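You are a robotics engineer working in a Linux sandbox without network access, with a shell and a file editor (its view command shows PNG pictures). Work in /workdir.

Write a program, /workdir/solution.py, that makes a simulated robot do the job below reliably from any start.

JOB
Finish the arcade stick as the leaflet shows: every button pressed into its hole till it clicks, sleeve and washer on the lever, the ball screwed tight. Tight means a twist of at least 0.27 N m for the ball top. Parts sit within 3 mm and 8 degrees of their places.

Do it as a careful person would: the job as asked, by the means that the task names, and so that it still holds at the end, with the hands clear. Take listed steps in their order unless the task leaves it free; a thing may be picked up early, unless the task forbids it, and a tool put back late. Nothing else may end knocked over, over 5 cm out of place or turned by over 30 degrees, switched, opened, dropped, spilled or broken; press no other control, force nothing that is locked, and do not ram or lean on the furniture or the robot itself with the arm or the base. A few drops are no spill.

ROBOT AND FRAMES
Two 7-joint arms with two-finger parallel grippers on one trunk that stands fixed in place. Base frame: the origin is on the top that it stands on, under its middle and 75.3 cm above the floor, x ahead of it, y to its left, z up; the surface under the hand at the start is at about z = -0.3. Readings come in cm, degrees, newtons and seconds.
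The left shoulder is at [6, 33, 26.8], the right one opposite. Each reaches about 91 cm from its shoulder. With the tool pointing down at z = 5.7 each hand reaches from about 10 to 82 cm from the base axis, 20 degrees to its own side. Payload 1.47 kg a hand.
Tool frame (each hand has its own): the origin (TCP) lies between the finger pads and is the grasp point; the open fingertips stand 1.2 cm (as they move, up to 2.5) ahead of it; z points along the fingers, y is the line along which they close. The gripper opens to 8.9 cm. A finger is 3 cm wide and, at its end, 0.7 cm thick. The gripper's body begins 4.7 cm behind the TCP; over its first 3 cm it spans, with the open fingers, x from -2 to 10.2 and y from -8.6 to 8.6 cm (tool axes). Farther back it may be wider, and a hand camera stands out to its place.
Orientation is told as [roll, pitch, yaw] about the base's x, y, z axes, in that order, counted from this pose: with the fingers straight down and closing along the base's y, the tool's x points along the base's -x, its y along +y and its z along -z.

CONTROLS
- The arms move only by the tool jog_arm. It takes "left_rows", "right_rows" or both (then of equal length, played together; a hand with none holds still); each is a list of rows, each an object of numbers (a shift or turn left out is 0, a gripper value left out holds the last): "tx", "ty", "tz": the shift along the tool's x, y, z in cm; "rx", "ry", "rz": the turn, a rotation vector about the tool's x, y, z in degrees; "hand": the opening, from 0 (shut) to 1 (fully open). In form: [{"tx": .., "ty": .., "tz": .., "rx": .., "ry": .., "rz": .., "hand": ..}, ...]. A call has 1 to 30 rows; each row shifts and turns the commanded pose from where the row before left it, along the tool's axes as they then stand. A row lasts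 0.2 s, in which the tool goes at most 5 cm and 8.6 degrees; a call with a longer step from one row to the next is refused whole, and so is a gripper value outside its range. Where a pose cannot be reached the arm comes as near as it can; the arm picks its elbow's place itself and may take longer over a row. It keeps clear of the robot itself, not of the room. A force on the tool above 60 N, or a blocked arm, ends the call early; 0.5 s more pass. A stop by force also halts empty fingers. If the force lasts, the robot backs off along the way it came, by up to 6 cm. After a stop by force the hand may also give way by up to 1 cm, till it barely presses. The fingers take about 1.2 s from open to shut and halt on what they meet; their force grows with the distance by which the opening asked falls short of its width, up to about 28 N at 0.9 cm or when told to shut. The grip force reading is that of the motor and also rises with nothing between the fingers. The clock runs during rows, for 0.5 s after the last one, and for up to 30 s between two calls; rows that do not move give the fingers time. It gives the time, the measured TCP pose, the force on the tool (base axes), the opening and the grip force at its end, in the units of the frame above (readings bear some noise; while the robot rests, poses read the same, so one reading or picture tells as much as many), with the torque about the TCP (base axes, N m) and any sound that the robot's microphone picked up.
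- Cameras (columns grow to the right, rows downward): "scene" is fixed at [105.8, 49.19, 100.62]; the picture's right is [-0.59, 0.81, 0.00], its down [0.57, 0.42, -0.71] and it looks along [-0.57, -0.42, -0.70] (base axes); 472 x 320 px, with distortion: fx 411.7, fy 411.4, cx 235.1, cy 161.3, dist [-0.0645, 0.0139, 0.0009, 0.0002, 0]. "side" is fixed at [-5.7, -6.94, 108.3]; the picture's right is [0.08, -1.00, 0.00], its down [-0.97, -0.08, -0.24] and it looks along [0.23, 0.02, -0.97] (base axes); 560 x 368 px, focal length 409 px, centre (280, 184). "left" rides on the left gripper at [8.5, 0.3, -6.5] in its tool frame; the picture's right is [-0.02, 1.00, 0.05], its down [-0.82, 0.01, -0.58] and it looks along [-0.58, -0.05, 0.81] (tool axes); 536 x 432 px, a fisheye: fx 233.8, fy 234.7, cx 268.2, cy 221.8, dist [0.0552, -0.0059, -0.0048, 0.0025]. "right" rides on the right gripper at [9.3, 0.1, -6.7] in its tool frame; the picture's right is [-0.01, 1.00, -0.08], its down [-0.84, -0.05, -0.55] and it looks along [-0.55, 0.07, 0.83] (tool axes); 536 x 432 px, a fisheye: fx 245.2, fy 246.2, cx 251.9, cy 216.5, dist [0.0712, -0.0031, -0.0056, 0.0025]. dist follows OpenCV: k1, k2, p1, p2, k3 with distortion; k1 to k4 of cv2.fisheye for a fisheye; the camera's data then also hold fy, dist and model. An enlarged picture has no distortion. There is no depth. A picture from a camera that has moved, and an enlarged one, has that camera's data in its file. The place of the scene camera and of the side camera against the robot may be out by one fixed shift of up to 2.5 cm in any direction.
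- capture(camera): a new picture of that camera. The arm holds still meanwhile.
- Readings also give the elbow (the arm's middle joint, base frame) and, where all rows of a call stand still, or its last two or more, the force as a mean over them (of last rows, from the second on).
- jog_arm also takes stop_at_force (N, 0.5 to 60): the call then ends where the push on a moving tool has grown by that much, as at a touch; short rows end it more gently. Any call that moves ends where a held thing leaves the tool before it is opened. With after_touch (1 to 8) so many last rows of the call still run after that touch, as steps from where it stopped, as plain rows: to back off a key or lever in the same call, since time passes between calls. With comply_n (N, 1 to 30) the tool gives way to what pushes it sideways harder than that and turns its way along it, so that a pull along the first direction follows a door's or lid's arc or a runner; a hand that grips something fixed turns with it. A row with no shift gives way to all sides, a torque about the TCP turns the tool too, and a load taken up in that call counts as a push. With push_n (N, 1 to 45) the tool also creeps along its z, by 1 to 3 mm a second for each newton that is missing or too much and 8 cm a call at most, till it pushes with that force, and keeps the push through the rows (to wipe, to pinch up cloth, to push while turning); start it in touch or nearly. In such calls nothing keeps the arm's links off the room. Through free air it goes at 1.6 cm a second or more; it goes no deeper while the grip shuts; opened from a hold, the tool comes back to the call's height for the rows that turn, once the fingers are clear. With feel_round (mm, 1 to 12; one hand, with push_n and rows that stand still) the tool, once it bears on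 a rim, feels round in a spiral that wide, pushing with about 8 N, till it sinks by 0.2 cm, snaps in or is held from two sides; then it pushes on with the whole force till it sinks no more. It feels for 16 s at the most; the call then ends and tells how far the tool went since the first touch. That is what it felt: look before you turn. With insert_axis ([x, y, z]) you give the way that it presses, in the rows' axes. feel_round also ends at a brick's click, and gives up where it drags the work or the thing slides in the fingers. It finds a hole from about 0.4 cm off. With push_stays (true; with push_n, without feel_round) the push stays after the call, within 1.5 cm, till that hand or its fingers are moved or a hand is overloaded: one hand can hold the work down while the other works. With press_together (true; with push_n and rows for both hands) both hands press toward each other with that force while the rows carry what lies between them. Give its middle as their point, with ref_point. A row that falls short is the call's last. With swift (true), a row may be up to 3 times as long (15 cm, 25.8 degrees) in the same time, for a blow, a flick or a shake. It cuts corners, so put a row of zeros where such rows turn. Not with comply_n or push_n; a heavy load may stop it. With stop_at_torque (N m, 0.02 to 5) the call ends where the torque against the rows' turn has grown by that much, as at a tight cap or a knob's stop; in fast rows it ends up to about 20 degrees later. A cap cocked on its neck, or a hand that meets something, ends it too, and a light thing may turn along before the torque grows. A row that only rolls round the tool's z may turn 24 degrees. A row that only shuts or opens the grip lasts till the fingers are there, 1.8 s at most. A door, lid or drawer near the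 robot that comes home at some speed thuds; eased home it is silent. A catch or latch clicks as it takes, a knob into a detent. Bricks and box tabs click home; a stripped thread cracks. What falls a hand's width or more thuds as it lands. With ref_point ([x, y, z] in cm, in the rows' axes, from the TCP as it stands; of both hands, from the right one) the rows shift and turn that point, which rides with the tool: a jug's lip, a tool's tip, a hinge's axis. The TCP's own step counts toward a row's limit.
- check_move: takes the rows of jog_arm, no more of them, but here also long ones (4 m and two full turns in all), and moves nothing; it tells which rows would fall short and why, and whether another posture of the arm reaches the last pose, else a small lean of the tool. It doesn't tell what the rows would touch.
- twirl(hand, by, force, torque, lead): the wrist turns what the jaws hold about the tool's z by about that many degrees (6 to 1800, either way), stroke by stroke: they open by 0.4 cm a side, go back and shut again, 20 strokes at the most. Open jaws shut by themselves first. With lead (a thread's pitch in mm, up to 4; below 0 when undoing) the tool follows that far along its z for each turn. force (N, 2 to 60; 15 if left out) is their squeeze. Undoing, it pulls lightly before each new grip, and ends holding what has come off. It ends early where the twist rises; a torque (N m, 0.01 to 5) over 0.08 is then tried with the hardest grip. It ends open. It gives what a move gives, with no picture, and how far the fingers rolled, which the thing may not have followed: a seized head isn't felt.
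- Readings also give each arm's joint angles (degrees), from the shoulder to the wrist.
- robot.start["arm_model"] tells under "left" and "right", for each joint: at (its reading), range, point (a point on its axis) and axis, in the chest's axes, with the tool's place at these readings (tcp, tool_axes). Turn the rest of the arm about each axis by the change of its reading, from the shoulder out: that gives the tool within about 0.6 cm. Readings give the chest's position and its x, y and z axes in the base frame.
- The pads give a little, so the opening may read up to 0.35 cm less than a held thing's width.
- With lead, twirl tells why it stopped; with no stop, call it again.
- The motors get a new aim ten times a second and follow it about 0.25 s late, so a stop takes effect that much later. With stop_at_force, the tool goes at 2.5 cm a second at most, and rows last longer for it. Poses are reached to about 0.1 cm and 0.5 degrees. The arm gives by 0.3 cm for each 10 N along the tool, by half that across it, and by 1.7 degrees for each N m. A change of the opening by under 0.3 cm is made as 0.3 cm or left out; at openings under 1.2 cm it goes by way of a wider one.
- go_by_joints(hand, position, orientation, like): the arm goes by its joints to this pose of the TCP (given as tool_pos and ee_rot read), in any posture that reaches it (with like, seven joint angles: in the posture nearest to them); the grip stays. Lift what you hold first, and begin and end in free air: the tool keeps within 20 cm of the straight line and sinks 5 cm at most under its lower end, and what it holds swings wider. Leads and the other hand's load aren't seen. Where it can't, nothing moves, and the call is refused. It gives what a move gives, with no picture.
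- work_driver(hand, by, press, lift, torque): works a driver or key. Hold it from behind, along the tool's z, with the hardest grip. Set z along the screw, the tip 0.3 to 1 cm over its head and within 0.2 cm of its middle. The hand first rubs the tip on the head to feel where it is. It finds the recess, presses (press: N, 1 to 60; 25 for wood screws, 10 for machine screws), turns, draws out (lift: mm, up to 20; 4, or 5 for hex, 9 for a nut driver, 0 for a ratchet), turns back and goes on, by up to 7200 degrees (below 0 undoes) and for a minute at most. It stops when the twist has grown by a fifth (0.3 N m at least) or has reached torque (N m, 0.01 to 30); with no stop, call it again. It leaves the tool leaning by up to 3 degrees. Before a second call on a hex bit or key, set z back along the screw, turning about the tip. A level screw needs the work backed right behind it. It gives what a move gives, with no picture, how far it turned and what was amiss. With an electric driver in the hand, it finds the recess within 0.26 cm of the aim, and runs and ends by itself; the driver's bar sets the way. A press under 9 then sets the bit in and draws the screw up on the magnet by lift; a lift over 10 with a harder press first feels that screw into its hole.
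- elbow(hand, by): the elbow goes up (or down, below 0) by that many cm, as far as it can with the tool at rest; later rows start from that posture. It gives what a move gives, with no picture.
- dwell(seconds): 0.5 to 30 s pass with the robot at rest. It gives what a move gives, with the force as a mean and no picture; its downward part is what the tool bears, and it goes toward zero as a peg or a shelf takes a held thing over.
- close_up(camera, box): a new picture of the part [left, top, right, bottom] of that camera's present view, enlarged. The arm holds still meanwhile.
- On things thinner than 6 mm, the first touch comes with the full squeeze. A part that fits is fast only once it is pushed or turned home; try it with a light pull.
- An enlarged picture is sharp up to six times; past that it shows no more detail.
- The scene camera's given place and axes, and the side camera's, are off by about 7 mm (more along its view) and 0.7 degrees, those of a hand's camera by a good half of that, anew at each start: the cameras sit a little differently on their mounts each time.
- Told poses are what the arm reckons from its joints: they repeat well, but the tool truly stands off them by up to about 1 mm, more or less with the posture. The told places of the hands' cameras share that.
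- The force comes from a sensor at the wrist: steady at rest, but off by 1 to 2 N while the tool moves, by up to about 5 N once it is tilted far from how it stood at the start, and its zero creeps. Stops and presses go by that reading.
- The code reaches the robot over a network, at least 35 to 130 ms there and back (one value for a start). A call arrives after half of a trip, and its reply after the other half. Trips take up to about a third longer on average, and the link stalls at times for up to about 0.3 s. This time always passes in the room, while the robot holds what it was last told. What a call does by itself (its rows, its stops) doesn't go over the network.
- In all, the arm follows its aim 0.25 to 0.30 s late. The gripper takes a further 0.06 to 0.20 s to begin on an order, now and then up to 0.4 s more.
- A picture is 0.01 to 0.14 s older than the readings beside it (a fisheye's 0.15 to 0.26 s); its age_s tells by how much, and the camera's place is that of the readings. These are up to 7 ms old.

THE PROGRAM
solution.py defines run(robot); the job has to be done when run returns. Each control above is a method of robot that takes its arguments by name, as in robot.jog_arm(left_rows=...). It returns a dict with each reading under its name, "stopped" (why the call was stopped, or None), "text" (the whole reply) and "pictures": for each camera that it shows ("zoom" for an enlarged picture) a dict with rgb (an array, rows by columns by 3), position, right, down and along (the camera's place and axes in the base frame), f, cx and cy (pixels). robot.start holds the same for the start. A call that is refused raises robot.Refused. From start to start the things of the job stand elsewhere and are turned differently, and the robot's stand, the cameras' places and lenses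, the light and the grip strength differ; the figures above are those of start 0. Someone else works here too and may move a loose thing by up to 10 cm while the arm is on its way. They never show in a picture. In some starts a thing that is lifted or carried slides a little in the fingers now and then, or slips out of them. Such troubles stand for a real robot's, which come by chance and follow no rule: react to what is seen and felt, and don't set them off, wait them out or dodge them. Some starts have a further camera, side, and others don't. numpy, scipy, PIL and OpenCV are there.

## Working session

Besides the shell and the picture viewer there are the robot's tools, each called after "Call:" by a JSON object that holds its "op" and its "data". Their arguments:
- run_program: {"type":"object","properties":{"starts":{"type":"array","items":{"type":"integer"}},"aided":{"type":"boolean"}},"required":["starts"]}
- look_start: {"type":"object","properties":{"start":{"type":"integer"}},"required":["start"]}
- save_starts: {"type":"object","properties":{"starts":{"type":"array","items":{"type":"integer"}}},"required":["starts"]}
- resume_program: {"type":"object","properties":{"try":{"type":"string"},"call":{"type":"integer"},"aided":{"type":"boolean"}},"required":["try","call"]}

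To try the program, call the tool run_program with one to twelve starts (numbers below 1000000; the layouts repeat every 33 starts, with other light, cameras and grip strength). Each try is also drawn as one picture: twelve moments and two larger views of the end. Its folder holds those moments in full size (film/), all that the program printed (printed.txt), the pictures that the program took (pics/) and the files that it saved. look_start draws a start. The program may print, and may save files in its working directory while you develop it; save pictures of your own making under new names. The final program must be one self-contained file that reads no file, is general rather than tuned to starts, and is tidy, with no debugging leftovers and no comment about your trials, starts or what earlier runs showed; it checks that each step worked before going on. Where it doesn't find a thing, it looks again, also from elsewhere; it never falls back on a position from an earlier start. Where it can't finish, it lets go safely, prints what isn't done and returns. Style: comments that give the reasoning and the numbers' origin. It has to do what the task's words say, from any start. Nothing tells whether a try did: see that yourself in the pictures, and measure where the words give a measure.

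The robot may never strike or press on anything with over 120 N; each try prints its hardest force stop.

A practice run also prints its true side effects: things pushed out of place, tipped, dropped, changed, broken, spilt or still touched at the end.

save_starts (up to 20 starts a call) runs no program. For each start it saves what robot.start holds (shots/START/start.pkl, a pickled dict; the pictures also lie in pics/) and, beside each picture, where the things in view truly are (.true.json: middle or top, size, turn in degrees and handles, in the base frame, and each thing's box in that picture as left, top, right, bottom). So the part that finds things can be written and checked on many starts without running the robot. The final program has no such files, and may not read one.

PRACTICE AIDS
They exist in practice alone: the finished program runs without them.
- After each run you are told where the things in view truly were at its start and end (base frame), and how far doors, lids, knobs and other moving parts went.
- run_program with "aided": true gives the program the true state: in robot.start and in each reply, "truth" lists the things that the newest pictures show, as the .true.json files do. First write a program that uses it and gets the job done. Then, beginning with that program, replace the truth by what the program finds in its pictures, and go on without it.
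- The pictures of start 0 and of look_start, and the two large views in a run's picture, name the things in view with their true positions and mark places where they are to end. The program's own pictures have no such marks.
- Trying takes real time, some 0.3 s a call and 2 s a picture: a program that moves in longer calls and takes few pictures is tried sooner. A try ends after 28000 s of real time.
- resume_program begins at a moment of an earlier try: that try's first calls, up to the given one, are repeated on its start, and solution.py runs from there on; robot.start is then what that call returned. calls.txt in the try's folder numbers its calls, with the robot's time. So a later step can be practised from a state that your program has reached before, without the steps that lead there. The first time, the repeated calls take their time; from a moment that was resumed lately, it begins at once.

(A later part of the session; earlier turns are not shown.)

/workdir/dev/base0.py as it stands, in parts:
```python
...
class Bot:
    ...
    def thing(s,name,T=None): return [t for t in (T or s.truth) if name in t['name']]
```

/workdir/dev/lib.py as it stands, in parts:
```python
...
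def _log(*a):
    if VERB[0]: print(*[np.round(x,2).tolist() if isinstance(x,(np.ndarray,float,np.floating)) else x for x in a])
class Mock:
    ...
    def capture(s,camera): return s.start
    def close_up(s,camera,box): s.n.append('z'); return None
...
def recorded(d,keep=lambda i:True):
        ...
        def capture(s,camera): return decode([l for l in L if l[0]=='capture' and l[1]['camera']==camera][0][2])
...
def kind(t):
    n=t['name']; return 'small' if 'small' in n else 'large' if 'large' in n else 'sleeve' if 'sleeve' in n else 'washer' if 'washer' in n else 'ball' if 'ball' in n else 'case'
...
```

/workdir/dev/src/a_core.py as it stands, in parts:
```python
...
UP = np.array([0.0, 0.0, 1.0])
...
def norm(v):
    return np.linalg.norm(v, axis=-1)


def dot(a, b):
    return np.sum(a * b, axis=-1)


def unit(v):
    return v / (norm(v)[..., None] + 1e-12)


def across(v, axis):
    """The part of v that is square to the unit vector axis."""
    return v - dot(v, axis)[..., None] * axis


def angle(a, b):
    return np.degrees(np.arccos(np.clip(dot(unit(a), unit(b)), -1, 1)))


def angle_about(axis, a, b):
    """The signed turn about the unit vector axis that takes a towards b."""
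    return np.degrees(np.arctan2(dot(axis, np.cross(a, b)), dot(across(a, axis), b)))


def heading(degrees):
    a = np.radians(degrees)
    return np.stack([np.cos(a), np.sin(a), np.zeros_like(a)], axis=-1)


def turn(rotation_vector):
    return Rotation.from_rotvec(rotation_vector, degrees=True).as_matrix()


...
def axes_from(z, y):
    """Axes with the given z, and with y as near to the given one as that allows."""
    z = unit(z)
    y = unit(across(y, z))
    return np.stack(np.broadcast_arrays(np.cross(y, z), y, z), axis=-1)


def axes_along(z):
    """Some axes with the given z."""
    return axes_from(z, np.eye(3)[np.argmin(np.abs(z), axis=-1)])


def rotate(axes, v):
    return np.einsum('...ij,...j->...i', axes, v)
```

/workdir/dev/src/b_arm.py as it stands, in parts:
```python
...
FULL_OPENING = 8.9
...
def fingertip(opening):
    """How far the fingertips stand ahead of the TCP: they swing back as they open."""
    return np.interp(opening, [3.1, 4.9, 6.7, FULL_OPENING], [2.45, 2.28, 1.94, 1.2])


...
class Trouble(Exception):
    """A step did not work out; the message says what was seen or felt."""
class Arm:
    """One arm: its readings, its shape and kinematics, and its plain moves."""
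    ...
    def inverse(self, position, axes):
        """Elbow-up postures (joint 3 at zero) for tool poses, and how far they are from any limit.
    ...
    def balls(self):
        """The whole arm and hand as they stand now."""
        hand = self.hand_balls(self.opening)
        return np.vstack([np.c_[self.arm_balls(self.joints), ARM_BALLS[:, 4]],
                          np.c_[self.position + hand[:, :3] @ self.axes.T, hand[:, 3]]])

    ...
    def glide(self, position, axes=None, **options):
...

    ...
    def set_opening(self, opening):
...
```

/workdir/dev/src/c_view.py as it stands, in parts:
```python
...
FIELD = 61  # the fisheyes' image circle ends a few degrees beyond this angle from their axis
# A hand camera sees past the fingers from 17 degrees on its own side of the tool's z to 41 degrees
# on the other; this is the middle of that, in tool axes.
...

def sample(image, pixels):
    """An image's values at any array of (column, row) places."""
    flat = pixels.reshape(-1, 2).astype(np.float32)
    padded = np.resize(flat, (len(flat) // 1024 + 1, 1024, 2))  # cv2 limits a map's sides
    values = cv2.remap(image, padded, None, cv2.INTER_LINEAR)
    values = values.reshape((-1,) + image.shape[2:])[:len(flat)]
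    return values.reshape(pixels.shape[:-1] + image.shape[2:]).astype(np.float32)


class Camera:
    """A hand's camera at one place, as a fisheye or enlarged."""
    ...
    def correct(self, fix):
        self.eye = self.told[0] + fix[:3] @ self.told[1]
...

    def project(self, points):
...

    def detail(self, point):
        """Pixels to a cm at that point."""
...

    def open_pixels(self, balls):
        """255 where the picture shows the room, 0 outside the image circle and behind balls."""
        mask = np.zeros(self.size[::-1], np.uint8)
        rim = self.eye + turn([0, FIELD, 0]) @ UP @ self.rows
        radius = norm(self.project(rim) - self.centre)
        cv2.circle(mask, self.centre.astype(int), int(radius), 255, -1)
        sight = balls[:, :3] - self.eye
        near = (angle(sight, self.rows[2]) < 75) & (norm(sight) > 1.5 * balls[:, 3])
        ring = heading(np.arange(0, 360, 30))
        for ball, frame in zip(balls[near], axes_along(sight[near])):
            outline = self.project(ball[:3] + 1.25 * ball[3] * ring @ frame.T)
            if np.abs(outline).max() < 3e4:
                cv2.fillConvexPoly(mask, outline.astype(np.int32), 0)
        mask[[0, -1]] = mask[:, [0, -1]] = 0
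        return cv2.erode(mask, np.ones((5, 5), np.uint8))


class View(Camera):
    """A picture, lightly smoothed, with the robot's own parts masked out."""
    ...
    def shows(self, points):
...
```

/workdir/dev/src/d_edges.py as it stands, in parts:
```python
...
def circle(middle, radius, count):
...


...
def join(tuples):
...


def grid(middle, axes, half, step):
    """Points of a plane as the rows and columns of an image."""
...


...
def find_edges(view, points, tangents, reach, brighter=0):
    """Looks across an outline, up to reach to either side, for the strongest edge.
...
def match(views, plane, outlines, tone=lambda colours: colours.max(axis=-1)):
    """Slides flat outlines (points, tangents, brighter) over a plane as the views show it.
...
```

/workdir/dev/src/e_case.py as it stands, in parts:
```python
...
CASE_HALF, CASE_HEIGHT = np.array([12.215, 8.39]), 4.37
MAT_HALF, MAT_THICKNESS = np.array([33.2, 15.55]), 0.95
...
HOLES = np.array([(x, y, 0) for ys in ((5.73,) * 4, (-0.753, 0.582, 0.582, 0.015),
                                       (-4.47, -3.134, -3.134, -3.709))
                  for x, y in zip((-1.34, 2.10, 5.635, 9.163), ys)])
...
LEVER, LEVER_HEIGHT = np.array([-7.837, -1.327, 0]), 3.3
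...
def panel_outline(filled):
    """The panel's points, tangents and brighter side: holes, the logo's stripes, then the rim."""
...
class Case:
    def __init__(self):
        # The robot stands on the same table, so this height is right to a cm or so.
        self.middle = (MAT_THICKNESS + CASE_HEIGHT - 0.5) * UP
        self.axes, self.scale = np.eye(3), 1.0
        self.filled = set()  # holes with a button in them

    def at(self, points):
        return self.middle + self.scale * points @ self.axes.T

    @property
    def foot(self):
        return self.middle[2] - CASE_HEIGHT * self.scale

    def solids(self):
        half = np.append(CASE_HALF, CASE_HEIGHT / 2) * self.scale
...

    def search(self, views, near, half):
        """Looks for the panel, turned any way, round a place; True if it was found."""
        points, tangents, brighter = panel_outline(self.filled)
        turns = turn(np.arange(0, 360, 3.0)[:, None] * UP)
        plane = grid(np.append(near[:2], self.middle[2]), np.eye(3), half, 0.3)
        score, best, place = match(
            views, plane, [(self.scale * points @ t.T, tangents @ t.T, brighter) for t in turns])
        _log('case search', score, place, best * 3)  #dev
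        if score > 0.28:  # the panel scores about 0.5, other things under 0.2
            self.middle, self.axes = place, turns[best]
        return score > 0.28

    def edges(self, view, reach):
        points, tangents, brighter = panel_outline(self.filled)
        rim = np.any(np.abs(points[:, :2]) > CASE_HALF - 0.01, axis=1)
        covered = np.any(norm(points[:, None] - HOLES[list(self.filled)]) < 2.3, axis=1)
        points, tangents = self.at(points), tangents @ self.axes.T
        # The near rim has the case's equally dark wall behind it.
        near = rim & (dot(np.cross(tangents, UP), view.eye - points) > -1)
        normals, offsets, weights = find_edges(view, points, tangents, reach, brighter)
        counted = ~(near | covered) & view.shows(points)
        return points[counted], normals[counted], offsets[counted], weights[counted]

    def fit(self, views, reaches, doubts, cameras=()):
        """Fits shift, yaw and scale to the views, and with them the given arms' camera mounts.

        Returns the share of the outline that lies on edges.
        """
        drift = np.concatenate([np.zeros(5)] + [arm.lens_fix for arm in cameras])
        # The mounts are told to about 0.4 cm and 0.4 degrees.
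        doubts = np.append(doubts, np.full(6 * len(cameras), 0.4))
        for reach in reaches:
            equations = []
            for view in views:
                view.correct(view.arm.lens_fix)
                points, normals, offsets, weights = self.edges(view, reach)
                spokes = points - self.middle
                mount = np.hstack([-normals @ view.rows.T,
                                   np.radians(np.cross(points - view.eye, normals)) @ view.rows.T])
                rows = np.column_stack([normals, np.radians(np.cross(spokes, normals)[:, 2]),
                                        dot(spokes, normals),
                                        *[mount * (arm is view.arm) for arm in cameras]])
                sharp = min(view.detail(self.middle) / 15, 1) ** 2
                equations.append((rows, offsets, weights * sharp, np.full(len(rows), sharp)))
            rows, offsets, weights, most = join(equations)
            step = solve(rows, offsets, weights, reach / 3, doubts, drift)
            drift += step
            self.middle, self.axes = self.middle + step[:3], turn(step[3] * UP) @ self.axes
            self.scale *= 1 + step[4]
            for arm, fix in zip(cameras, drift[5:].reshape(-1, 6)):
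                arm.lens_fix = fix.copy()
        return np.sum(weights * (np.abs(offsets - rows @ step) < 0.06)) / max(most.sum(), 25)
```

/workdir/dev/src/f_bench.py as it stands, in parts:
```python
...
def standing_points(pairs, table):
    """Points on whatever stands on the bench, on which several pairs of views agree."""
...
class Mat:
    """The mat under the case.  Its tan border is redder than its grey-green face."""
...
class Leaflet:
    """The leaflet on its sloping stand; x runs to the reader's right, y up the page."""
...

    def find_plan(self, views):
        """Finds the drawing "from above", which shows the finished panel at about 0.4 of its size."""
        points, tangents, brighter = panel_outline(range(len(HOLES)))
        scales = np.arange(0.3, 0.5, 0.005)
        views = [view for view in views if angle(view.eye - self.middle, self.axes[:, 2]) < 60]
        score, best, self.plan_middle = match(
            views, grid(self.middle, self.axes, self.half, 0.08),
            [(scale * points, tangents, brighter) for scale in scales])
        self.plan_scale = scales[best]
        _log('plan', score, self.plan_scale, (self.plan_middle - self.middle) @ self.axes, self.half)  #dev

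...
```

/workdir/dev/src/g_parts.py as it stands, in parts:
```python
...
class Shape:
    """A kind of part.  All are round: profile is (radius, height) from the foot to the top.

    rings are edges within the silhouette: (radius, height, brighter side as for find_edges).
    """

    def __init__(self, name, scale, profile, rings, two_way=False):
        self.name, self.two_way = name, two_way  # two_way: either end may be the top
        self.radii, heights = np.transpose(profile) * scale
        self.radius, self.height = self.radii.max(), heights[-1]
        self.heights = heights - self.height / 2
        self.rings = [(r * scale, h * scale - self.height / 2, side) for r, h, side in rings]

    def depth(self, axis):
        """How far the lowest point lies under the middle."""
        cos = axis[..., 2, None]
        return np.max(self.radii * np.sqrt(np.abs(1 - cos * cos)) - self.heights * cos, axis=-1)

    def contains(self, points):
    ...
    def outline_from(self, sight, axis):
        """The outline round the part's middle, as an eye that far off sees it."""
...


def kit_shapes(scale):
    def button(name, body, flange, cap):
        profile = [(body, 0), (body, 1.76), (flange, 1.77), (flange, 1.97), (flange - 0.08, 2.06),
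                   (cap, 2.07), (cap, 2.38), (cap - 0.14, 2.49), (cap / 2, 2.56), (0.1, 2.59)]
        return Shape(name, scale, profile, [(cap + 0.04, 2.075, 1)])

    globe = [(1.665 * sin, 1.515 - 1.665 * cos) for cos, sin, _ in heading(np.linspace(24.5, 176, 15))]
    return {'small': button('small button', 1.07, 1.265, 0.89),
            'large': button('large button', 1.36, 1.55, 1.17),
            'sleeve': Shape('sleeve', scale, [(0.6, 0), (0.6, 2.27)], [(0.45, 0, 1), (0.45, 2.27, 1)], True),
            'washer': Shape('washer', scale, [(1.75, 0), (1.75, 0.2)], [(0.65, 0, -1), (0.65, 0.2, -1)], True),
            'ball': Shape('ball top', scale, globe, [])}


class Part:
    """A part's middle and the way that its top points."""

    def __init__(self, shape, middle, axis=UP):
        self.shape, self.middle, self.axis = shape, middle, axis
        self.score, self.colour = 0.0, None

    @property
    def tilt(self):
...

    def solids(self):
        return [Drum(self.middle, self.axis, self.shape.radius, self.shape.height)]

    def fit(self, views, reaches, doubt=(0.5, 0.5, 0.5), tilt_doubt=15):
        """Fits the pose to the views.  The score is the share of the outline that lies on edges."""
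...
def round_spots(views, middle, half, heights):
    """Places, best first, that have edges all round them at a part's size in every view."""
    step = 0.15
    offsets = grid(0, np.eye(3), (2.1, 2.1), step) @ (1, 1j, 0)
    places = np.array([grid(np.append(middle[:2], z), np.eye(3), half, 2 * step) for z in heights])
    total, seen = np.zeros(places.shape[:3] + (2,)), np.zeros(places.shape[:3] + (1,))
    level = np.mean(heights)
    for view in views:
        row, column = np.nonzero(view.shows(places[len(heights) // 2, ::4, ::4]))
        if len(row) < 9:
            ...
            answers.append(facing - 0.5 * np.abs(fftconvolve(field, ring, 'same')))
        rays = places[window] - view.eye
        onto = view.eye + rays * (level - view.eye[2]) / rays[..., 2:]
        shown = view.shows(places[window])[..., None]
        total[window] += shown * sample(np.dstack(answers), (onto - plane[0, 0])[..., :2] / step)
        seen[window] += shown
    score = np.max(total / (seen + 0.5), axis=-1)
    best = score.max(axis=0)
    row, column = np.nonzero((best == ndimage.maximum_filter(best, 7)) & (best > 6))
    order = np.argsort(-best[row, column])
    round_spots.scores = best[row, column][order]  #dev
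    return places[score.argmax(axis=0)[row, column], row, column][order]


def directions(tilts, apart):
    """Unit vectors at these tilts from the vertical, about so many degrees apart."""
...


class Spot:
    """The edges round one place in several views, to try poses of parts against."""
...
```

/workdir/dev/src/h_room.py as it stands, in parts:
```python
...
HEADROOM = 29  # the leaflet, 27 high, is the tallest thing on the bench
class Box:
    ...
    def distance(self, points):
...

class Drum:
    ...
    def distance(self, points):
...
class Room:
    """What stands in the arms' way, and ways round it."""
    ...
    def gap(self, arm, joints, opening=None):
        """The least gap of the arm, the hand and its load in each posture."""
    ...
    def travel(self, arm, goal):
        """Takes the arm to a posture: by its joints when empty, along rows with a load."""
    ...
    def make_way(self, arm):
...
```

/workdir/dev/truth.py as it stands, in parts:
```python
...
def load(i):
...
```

View /workdir/dev/m.png

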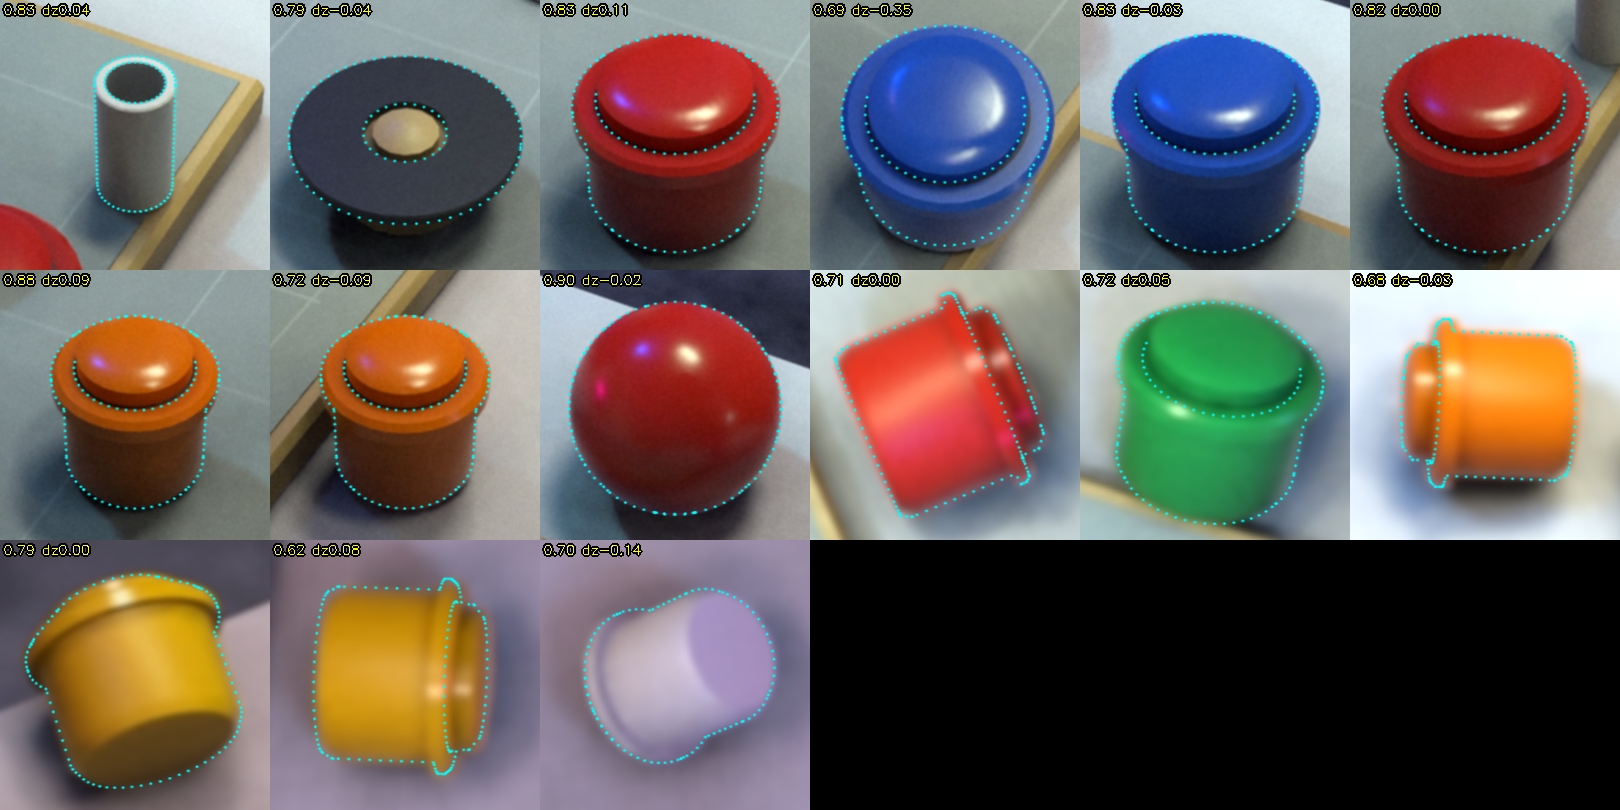

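```bash
cd /workdir/dev && python3 - <<'E'
p='src/g_parts.py'; s=open(p).read()
a=s.index("def kit_shapes"); b=s.index("class Part:")
s=s[:a]+'''FLANGE_HEIGHT = 1.84  # from a button's foot to the underside of its flange
BALL_RADIUS, BALL_CENTRE = 1.665, 1.515  # the centre's height over the flat that has the thread


def kit_shapes(scale):
    def button(name, body, flange, cap):
        profile = [(body - 0.08, 0), (body, 0.15), (body, FLANGE_HEIGHT - 0.01),
                   (flange, FLANGE_HEIGHT), (flange, 1.98), (flange - 0.06, 2.05), (cap, 2.06),
                   (cap, 2.35), (cap - 0.18, 2.49), (cap / 2, 2.53), (0.1, 2.55)]
        return Shape(name, scale, profile, [(cap + 0.04, 2.065, 1)], 1.92)

    def tube(name, outer, inner, height, brighter):
        rings = [(inner, 0, brighter), (inner, height, brighter)]
        return Shape(name, scale, [(outer, 0), (outer, height)], rings, height / 2)

    globe = [(BALL_RADIUS * sin, BALL_CENTRE - BALL_RADIUS * cos)
             for cos, sin, _ in heading(np.linspace(24.5, 176, 15))]
    shapes = [button('small button', 1.10, 1.275, 0.89), button('large button', 1.38, 1.56, 1.17),
              tube('sleeve', 0.61, 0.455, 2.24, 1), tube('washer', 1.79, 0.65, 0.15, -1),
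              Shape('ball', scale, globe, [], BALL_CENTRE)]
    return {shape.name: shape for shape in shapes}


'''+s[b:]
s=s.replace('''    rings are edges within the silhouette: (radius, height, brighter side as for find_edges).
    """

    def __init__(self, name, scale, profile, rings, two_way=False):
        self.name, self.two_way = name, two_way  # two_way: either end may be the top
''','''    rings are edges within the silhouette: (radius, height, brighter side as for find_edges).
    waist is the height of its widest place, where the fingers take it.
    """

    def __init__(self, name, scale, profile, rings, waist):
        self.name, self.kind = name, name.split()[-1]
        self.two_way = len(profile) == 2  # a plain tube may go on with either end up
''').replace('''        self.rings = [(r * scale''','''        self.waist = waist * scale - self.height / 2
        self.rings = [(r * scale''')
s=s.replace('''        return [Drum(self.middle, self.axis, self.shape.radius, self.shape.height)]
''','''        """Drums round the lower four fifths and round the rest, which may be narrower."""
        shape = self.shape
        top = shape.radii[shape.heights > 0.31 * shape.height].max()
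        return [Drum(self.middle - 0.095 * shape.height * self.axis, self.axis, shape.radius, 0.81 * shape.height),
                Drum(self.middle, self.axis, top, shape.height)]

    def seen_colour(self, views):
        spots = [self.middle + 0.6 * self.shape.outline_from(view.eye - self.middle, self.axis)[0] for view in views]
        return hue(views, spots)

    def find_thread(self, views):
        """Turns a ball's axis to its dark threaded hole, if that shows; True if so."""
        ways = directions(np.arange(0, 150, 3), 3)
        frames, centre = axes_along(ways), self.middle + self.shape.waist * self.axis
        # The hole is 10 degrees in radius; one ring of samples lies inside it and one outside.
        rings = [centre + self.shape.radius * rotate(frames[:, None], unit(circle(UP, r, 8)[0])) for r in (0.09, 0.3)]
        total = facing = 0
        for view in views:
            inside, outside = (view.colours(ring).max(axis=-1) for ring in rings)
            weight = (angle(ways, view.eye - centre) < 62) & view.shows(rings[1]).all(axis=1)
            total += weight * (1 - (inside.mean(axis=1) + 5) / (outside.min(axis=1) + 5))
            facing += weight
        darkness = total / (facing + 0.3)
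        _log('thread', darkness.max(), ways[darkness.argmax()])  #dev
        if darkness.max() > 0.25:
            self.axis = -unit(np.maximum(darkness - 0.7 * darkness.max(), 0) @ ways)
            self.middle = centre - self.shape.waist * self.axis
        return darkness.max() > 0.25
''')
s=s.replace("(best > 6))","(best > 10))").replace('''    round_spots.scores = best[row, column][order]  #dev
    return places[score.argmax(axis=0)[row, column], row, column][order]''','''    return places[score.argmax(axis=0)[row, column], row, column][order], best[row, column][order]''')
s=s.replace('''"""Places, best first, that have edges all round them at a part's size in every view."""''','''"""Places that have edges all round them in every view, best first, and their scores.

    Coloured parts score over 100, white ones 80, the sleeve 20 to 60.
    """''')
open(p,'w').write(s)

p='src/d_edges.py'; s=open(p).read()
s+='''

def hue(views, spots):
    """The median colour at each view's spots, as a unit vector so that brightness drops out."""
    colours = np.vstack([view.colours(points)[view.shows(points)] for view, points in zip(views, spots)])
    return unit(np.median(unit(colours), axis=0)) if len(colours) else np.zeros(3)
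'''
open(p,'w').write(s)

p='src/f_bench.py'; s=open(p).read()
a=s.index("    def find_plan")
s=s[:a]+'''    def read_colours(self, views):
        """Each hole's colour in the drawing "from above", or None if that isn't found.

        The drawing shows the finished panel at about 0.4 of its size.
        """
        points, tangents, brighter = panel_outline(range(len(HOLES)))
        scales = np.arange(0.3, 0.5, 0.005)
        views = [view for view in views if angle(view.eye - self.middle, self.axes[:, 2]) < 60]
        score, best, middle = match(views, grid(self.middle, self.axes, self.half, 0.08),
                                    [(scale * points, tangents, brighter) for scale in scales])
        _log('plan', score, scales[best], (middle - self.middle) @ self.axes, self.half)  #dev
        if score < 0.35:  # it scores 0.6 to 0.8, the other drawings under 0.25
            return None
        dots = [middle + scales[best] * circle(hole, 0.45, 8)[0] @ self.axes.T for hole in HOLES]
        return np.array([hue(views, [points] * len(views)) for points in dots])
'''
open(p,'w').write(s)

p='src/e_case.py'; s=open(p).read()
s=s.replace("self.filled = set()  # holes with a button in them","self.filled = {}  # the shape of the button in each hole that has one")
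a=s.index("    def solids"); b=s.index("    def search")
s=s[:a]+'''    def seated(self, hole, shape):
        """A button as it sits in that hole when it is home."""
        return Part(shape, self.at(HOLES[hole] - FLANGE_HEIGHT * UP) + shape.height / 2 * UP)

    def inset(self, points):
        """How far the points lie inside the panel's edge."""
        return np.min(CASE_HALF * self.scale - np.abs((points - self.middle) @ self.axes[:, :2]), axis=-1)

    def solids(self):
        half = np.append(CASE_HALF, CASE_HEIGHT / 2) * self.scale
        return [Box(self.middle - half[2] * UP, self.axes, half),
                Drum(self.at(LEVER + LEVER_HEIGHT / 2 * UP), UP, 0.3, LEVER_HEIGHT * self.scale),
                *(solid for item in self.filled.items() for solid in self.seated(*item).solids())]

'''+s[b:]
a=s.index("    def edges"); b=s.index("    def fit")
s=s[:a]+'''    def outline_from(self, eye):
        points, tangents, brighter = panel_outline(self.filled)
        rim = np.any(np.abs(points[:, :2]) > CASE_HALF - 0.01, axis=1)
        covered = np.any(norm(points[:, None] - HOLES[list(self.filled)]) < 2.2, axis=1)
        points, tangents = self.at(points), tangents @ self.axes.T
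        # The near rim has the case's equally dark wall behind it.
        clear = ~covered & ~(rim & (dot(np.cross(tangents, UP), eye - points) > -1))
        pieces = [(points[clear], tangents[clear], brighter[clear])]
        for button in (self.seated(*item) for item in self.filled.items()):
            spokes, tangents, brighter = button.shape.outline_from(eye - button.middle, UP)
            above = np.flatnonzero((button.middle + spokes)[:, 2] > self.middle[2] - 0.005)[::3]
            pieces.append((button.middle + spokes[above], tangents[above], brighter[above]))
        return join(pieces)

'''+s[b:]
s=s.replace('''                points, normals, offsets, weights = self.edges(view, reach)
''','''                points, tangents, brighter = self.outline_from(view.eye)
                normals, offsets, weights = find_edges(view, points, tangents, reach, brighter)
''').replace("np.full(len(rows), sharp)","view.shows(points) * sharp")
open(p,'w').write(s)

p='src/c_view.py'; s=open(p).read()
a=s.index("# A hand camera sees"); b=s.index("\n\ndef sample")
s=s[:a]+s[b:]
s=s.replace("1.25 * ball[3] * ring","(1.15 * ball[3] + 0.08) * ring")
open(p,'w').write(s)

p='src/b_arm.py'; s=open(p).read()
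s=s.replace('''@ self.axes

    @property
    def position''','''@ self.axes
        # The free view runs from the picture's top to the fingertips; gaze is its middle.
        top = turn(53 * self.optics['cy'] / self.optics['fy'] * self.eye_axes[0]) @ self.eye_axes[2]
        self.gaze = unit(top + unit(fingertip(FULL_OPENING) * UP + (1.6, 0, 0) - self.eye))

    @property
    def position''')
open(p,'w').write(s)
E
cat > src/i_survey.py <<'E'
# ------------------------------------------------------------------------------------ looking

KIT = {'small button': 4, 'large button': 8, 'sleeve': 1, 'washer': 1, 'ball': 1}
# Where each hand's camera stands to see its half of the bench.  Places count from the case, away
# from the robot and to the hand's side: (eye, what it looks at, heading of the picture's width).
# Calibration needs the differing headings and leans.
STATIONS = [((-16, 6), (-6, 2), 0), ((-12, 22), (-3, 12), 90), ((0, 31), (0, 21), 270),
            ((20, 25), (17, 23), 180), ((21, 7), (10, 3), 180)]
GOOD_FIT = 0.5  # rightly posed outlines score 0.6 to 0.9, wrong ones under 0.45


class Bench:
    """What is known of the bench, and the looking that finds it out."""

    def __init__(self, robot):
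        readings = dict(robot.start)
        self.robot = robot
        self.arms = [Arm(robot, name, readings) for name in ('left', 'right')]
        self.room, self.case = Room(self.arms), Case()
        self.mat = self.leaflet = self.shapes = self.colours = None

    @property
    def parts(self):
        return [thing for thing in self.room.things if isinstance(thing, Part)]

    def look(self, arm, place=None, radius=None):
        """A picture from where the hand is: whole, or enlarged round a place."""
        picture = None
        if place is not None:
            camera = Camera(arm)
            rim = circle(0, radius, 12)[0]
            pixels = camera.project(place + np.vstack([rim, 2.5 * unit(rim) @ camera.rows]))
            low, high = np.clip([pixels.min(axis=0), pixels.max(axis=0)], 0, camera.size).astype(int)
            if min(high - low) > 12:
                box = [*low.tolist(), *high.tolist()]
                picture = self.robot.close_up(camera=arm.name, box=box)['pictures']['zoom']
        if picture is None:
            picture = self.robot.capture(camera=arm.name)['pictures'][arm.name]
        return View(arm, picture, np.vstack([each.balls() for each in self.arms]))

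    def stand(self, arm, eye, target, width=None, shift=np.zeros(3)):
        """Brings the camera to eye, or as near as it can, looking at target; False if it can't.

        The picture's width gets the given heading, and there is room for a shift from there.
        """
        self.room.make_way(arm)
        out, headings = across(eye - arm.shoulder, UP), np.arange(0, 360, 15.0)
        for give in range(0, 26, 5):
            place = eye + unit(out) * (np.clip(norm(out), 22 + give, 76 - give) - norm(out))
            place[2] = max(eye[2], min(eye[2] + give, 47))
            axes = axes_from(target - place, heading(headings)) @ axes_from(arm.gaze, heading(90)).T
            position, free = place - axes @ arm.eye, True
            for end in (position + shift, position):
                joints, slack = arm.inverse(end, axes)
                free = free & (slack > 12) & (self.room.gap(arm, joints) > 2)
            if width is None:
                effort = np.abs(joints - arm.joints).max(axis=1)
            else:
                effort = angle(heading(headings), heading(width))
            if free.any():
                self.room.travel(arm, joints[free][effort[free].argmin()])
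                return True
        return False

    def tiles(self, arm, middles):
        """Enlarged pictures of those patches of the table that the camera sees steeply."""
        camera = Camera(arm)
        mask = camera.open_pixels(arm.balls())
        return [self.look(arm, middle, 13.5) for middle in middles
                if angle(camera.eye - middle, UP) < 39 and sample(mask, camera.project(middle)) > 0]

    def nearest_arm(self, place):
        return min(self.arms, key=lambda arm: abs(norm(across(place - arm.shoulder, UP)) - 40))

    def find_case(self, first=()):
        """Looks down from high up, from one place after another, till the case shows."""
        for x, y in (*first, (45, 0), (45, 25), (45, -25), (65, 0), (25, 0), (25, 55), (25, -55)):
            below = np.array([x, y, 0.0])
            arm = self.nearest_arm(below)
            if self.stand(arm, below + 55 * UP, below):
                view = self.look(arm)
                if self.case.search([view], view.eye, (50, 50)):
                    return arm
        raise Trouble('the case is not in sight')

    def tour(self, twist):
        """Takes both cameras round the stations; returns stereo pairs and enlarged views."""
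        middle = self.case.middle * (1, 1, 0)
        outward = angle_about(UP, heading(0), middle) + twist
        frame = turn(outward * UP)[:, :2]
        middles = [middle + frame @ (a, b) for a in (-20, 0, 20) for b in (-33, -11, 11, 33)]
        pairs, views = [], []
        for arm in self.arms:
            for count, (eye, target, width) in enumerate(STATIONS):
                eye, target = (middle + frame @ np.multiply(p, (1, arm.side)) for p in (eye, target))
                shift = 8 * heading(outward + 45 + 90 * count)
                if self.stand(arm, eye - shift / 2 + 48 * UP, target, outward + width, shift):
                    first = self.look(arm)
                    if first.shows(self.case.at(HOLES)).mean() > 0.7:
                        views.append(self.look(arm, self.case.middle, 14.5))
                    arm.glide(arm.position + shift)
                    pairs.append((first, self.look(arm)))
                    views += self.tiles(arm, middles)
        return pairs, views

    def survey(self):
        """Finds the case, the mat, the leaflet and the parts, and calibrates the cameras."""
        for arm in self.arms:
            arm.glide(np.append(arm.position[:2], max(arm.position[2], HEADROOM + 11)))
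            if arm.opening < FULL_OPENING - 1:
                arm.set_opening(FULL_OPENING)
        for twist in (0, 45, 90):  # a further tour is turned, to see the bench from elsewhere
            try:
                self.find_case()
                return self.understand(*self.tour(twist))
            except Trouble as trouble:
                _log('TROUBLE', trouble)  #dev
                last = trouble
        raise last

    def understand(self, pairs, views):
        room, case = self.room, self.case
        of_case = [view for view in views if view.shows(case.at(HOLES)).mean() > 0.5]
        if len({view.arm for view in of_case}) < 2:
            raise Trouble('the case did not show to both cameras')
        score = case.fit(of_case, (1.2, 1, 0.6, 0.3, 0.15, 0.1), (2, 2, 1, 5, 0.05), self.arms)
        _log('calibrated', len(of_case), score, case.middle, case.scale, *[a.lens_fix for a in self.arms])  #dev
        if score < GOOD_FIT:
            raise Trouble('the views of the case do not agree')
        wide = [view for pair in pairs for view in pair]
        for view in wide + views:
            view.correct(view.arm.lens_fix)
        room.table = case.foot - MAT_THICKNESS * case.scale
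        cloud = standing_points(pairs, room.table)
        self.mat, self.leaflet = Mat(wide + views, case), Leaflet(cloud, room.table, room.random)
        self.colours = self.leaflet.read_colours(views)
        if self.colours is None:
            raise Trouble('the leaflet could not be read')
        self.shapes = kit_shapes(case.scale)
        room.things, room.clutter = [self.mat, case, self.leaflet], None
        wanted = [self.shapes[name] for name, count in KIT.items() for _ in range(count)]
        found, pegs = self.find_parts(views, case.middle, 52, wanted)
        room.things += found
        # Matching spreads a thing's points up to 1.5 cm round it.  What is left is clutter, and
        # is taken to be solid right down to the table.
        cloud = np.vstack([cloud[room.distance(cloud) > 1.7], pegs])
        columns = [cloud - drop * UP for drop in np.arange(0, HEADROOM, 1.5)]
        room.clutter = cKDTree(np.vstack([c[c[:, 2] > room.table] for c in columns]))

    def views_of(self, views, place):
        """Up to eight of the sharpest views that have a free sight of the place."""
        def in_sight(view):
            line = place + np.arange(2, 30)[:, None] * unit(view.eye - place)
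            return all(thing.solids()[0].distance(line).min() > 0.3 for thing in (self.case, self.leaflet))

        views = [view for view in views if view.shows(circle(place, 1.5, 8)[0]).mean() > 0.7 and in_sight(view)]
        return sorted(views, key=lambda view: -view.detail(place))[:8]

    def levels(self, place):
        """The heights that something at this place may rest on."""
        on_case, on_mat = self.case.inset(place), self.mat.inset(place)
        return ([self.case.middle[2]] * bool(on_case > -1) + [self.room.table] * bool(on_mat < 1 > on_case)
                + [self.case.foot] * bool(on_mat > -1.5 and on_case < 1))

    def best_pose(self, spot, shape, effort):
        """The best-fitting pose of a shape at a spot: upright, at effort 1 lying, at 2 any."""
        levels = self.levels(spot.place)
        if shape.kind == 'washer' or effort == 2:  # the washer comes on a peg; others may lean on things
            levels = [*levels, *(max(levels) + np.array([0.55, 1.15]))]
        if effort == 0 or shape.kind == 'ball':
            axes = directions([0], 10)
        elif effort == 1:  # lying on its flange and foot, a button points up by 6 degrees
            axes = directions([{'button': 84, 'sleeve': 90, 'washer': 20}[shape.kind]], 10)
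        else:
            axes = directions(np.arange(0, 91 if shape.two_way else 181, 15), 15)
        guesses = spot.guesses(shape, axes, levels, 1 + 2 * effort)
        return max(guesses, key=lambda part: part.fit(spot.views, (0.3, 0.2, 0.15)))

    def find_parts(self, views, middle, half, wanted):
        """Looks for parts of the wanted shapes, away from the parts that are known.

        Returns them, and the tops of the other small things on the mat, which are its pegs.
        """
        def clear_of(parts, place):
            return all(norm(across(place - part.middle, UP)) > part.shape.radius + 0.5 for part in parts)

        spots, rises = [], np.array([0.6, 1.3, 2.0, 2.8])
        for level, on_case in ((self.room.table, False), (self.case.middle[2] - 0.5, True)):
            area = (self.case.middle, (15, 15)) if on_case else (middle, (half, half))
            spots += [(score, place) for place, score in zip(*round_spots(views, *area, level + rises))
                      if (self.case.inset(place) > 0) == on_case and clear_of(self.parts, place)
                      and self.leaflet.solids()[0].distance(place) > 0.2]
        spots = [(score, place, self.views_of(views, place)) for score, place in sorted(spots, key=lambda s: -s[0])[:110]]
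        spots = [(score, Spot(seen, place)) for score, place, seen in spots if len(seen) > 1]
        seated = [self.case.seated(*item) for item in self.case.filled.items()]
        found, wanted = [], list(wanted)
        for effort in range(3):
            fits = []
            for shape in dict.fromkeys(wanted):
                # Only the sleeve is faint enough to be among the weak spots.
                chosen = [spot for _, spot in spots if clear_of(found, spot.place)]
                chosen = chosen[:(100, 100, 25)[effort] if shape.kind == 'sleeve' else (50, 30, 20)[effort]]
                fits += [(self.best_pose(spot, shape, effort), spot) for spot in chosen]
            for part, spot in sorted(fits, key=lambda fit: -fit[0].score):
                apart = all(norm(part.middle - other.middle) > 1.5 for other in found + seated + self.parts)
                if part.score > GOOD_FIT and part.shape in wanted and apart:
                    part.colour = part.seen_colour(spot.views)
                    if part.shape.kind == 'ball':
                        part.find_thread(spot.views)
                    found.append(part)
                    wanted.remove(part.shape)
                    _log('found', effort, part.shape.name, part.middle, part.tilt, part.score, part.colour)  #dev
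                elif part.score > 0.36 and apart: _log('   not', effort, part.shape.name, part.middle, part.tilt, part.score)  #dev
        pegs = [np.append(spot.place[:2], self.case.foot + 1.3) for score, spot in spots
                if score > 20 and self.mat.inset(spot.place) > 1.5 and self.case.inset(spot.place) < -1.5
                and all(norm(spot.place - part.middle) > part.shape.radius + 1.3 for part in found)]
        return found, np.reshape(pegs, (-1, 3))

    def search(self, shape, near, colour=None):
        """Finds a part that isn't where it was thought: close by, farther out, then anywhere."""
        near = np.append(near[:2], self.room.table)
        for half, twist in ((15, 0), (32, 60), (52, 0), (52, 90)):
            if half < 50:
                arm, views = self.nearest_arm(near), []
                middles = [near] if half < 20 else grid(near, np.eye(3), (20, 20), 20).reshape(-1, 3)
                for way in heading(twist + np.array([0, 120, 240])):
                    if self.stand(arm, near + 12 * way + (20 + half) * UP, near):
                        views += self.tiles(arm, middles)
            else:
                near, views = self.case.middle, self.tour(twist)[1]
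            for part in self.find_parts(views, near, half, [shape])[0]:
                self.room.things.append(part)
                return part
        raise Trouble(f'the {shape.name} is not in sight')
E
cat > t_parts.py <<'E'
from lib import *
def bench(n):
    s,A,V=recorded(n); V=[v for v in V if 'survey' in v.where or 'picture' in v.where]; b=Bench.__new__(Bench); b.arms=A; b.room=Room(A); b.case=Case(); F=[v for v in V if v.bend is not None]
    k=0
    while not b.case.search(F[k:k+1],F[k].eye,(50,50)): k+=1
    F=F[k+1:]; Z=[v for v in V if v.bend is None]; b.understand(list(zip(F[::2],F[1::2])),Z); return s,b,F,Z
if __name__=='__main__':
  import lib
  for n in sys.argv[1:]:
    lines=[]; lib._log=lambda *a: lines.append(a); t=time.time(); s,b,F,Z=bench(n); T=[t for t in (s.get('truth') or load(int(n)%33)[1]) if kind(t)!='case']
    print(n,'time',round(time.time()-t),[(a[0],round(float(a[2] if a[0]=='calibrated' else a[1]),2)) for a in lines if a[0] in('calibrated','mat','plan','thread')],len(b.parts),'clutter',b.room.clutter.n); o=[]
    for t in T:
        q=min(b.parts,key=lambda q:norm(q.middle-t['centre'])); e=norm(q.middle-t['centre']); o.append('%s%.2f'%(kind(t)[:2],q.score))
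        if e>.3 or kind(t) not in q.shape.name or abs(q.tilt-t['tilt'])>4: print('   OFF',t['name'],t['centre'],t['tilt'],q.shape.name,q.middle,round(q.tilt))
    print('  ',*o); print('   not:',[(a[1],a[2][:6],a[3].round().astype(int).tolist(),round(float(a[5]),2)) for a in sorted([a for a in lines if a[0]=='   not'],key=lambda a:-a[5])[:4]])
E
export OMP_NUM_THREADS=1 OPENBLAS_NUM_THREADS=1; python3 t_parts.py 38 41 57 > /tmp/a & python3 t_parts.py 55 33 61; wait; cat /tmp/a
```

```text
55 time 20 [('calibrated', 0.94), ('mat', 0.39), ('plan', 0.81), ('thread', 0.45)] 15 clutter 25858
   sl0.64 wa0.69 la0.74 la0.87 la0.81 la0.85 la0.77 la0.71 la0.78 la0.74 sm0.72 sm0.84 sm0.89 sm0.71 ba0.54
   not: [(0, 'sleeve', [63, -34, 1], 0.4), (0, 'sleeve', [63, -34, 1], 0.38)]
33 time 18 [('calibrated', 0.77), ('mat', 0.39), ('plan', 0.68), ('thread', 0.0)] 15 clutter 19566
   OFF large red pushbutton [50.5, 29.9, 1.0] 0 large button [50.64 29.64  1.21] 1
   OFF large blue pushbutton [46.3, 36.4, 1.0] 0 large button [46.51 36.16  1.17] 1
   sl0.54 wa0.77 la0.75 la0.74 la0.84 la0.73 la0.82 la0.79 la0.76 la0.69 sm0.78 sm0.84 sm0.84 sm0.76 ba0.51
   not: []
61 time 21 [('calibrated', 0.95), ('mat', 0.53), ('plan', 0.8), ('thread', 0.0)] 15 clutter 17863
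   sl0.78 wa0.71 la0.77 la0.71 la0.83 la0.79 la0.82 la0.90 la0.81 la0.69 sm0.75 sm0.84 sm0.87 sm0.73 ba0.71
   not: [(0, 'small ', [37, 26, 6], 0.37), (0, 'ball', [19, 52, 1], 0.37), (0, 'small ', [38, 23, 6], 0.36)]
38 time 33 [('calibrated', 0.93), ('mat', 0.52), ('plan', 0.79), ('thread', 0.02)] 15 clutter 17521
   sl0.75 wa0.63 la0.77 la0.71 la0.81 la0.88 la0.74 la0.68 la0.85 la0.80 sm0.73 sm0.87 sm0.88 sm0.73 ba0.60
   not: [(2, 'small ', [61, 13, 6], 0.58), (2, 'small ', [65, 14, 6], 0.56), (2, 'small ', [83, -24, 3], 0.52), (2, 'small ', [62, 24, 6], 0.5)]
41 time 25 [('calibrated', 0.97), ('mat', 0.44), ('plan', 0.67), ('thread', 0.0)] 15 clutter 21669
   OFF dust washer [47.0, 0.0, 1.6] 0 washer [47.03 -0.13  1.67] 4
   OFF large green pushbutton [15.1, -49.6, 1.1] 27 large button [ 15.16 -49.6    1.16] 23
   sl0.71 wa0.72 la0.79 la0.89 la0.76 la0.88 la0.82 la0.87 la0.75 la0.70 sm0.76 sm0.72 sm0.73 sm0.79 ba0.70
   not: [(0, 'small ', [37, -23, 6], 0.4), (0, 'large ', [48, -21, 6], 0.37), (0, 'large ', [46, -25, 6], 0.37)]
57 time 20 [('calibrated', 0.97), ('mat', 0.49), ('plan', 0.59), ('thread', 0.0)] 15 clutter 17088
   OFF shaft sleeve [33.1, 0.8, -0.2] 90 sleeve [33.33  0.12 -0.23] 95
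   sl0.54 wa0.71 la0.83 la0.85 la0.84 la0.84 la0.75 la0.82 la0.80 la0.74 sm0.72 sm0.85 sm0.81 sm0.73 ba0.60
   not: [(1, 'sleeve', [13, 39, 0], 0.51), (1, 'sleeve', [14, -28, 0], 0.43), (1, 'sleeve', [54, 0, 5], 0.41), (1, 'sleeve', [44, -39, 0], 0.41)]
```

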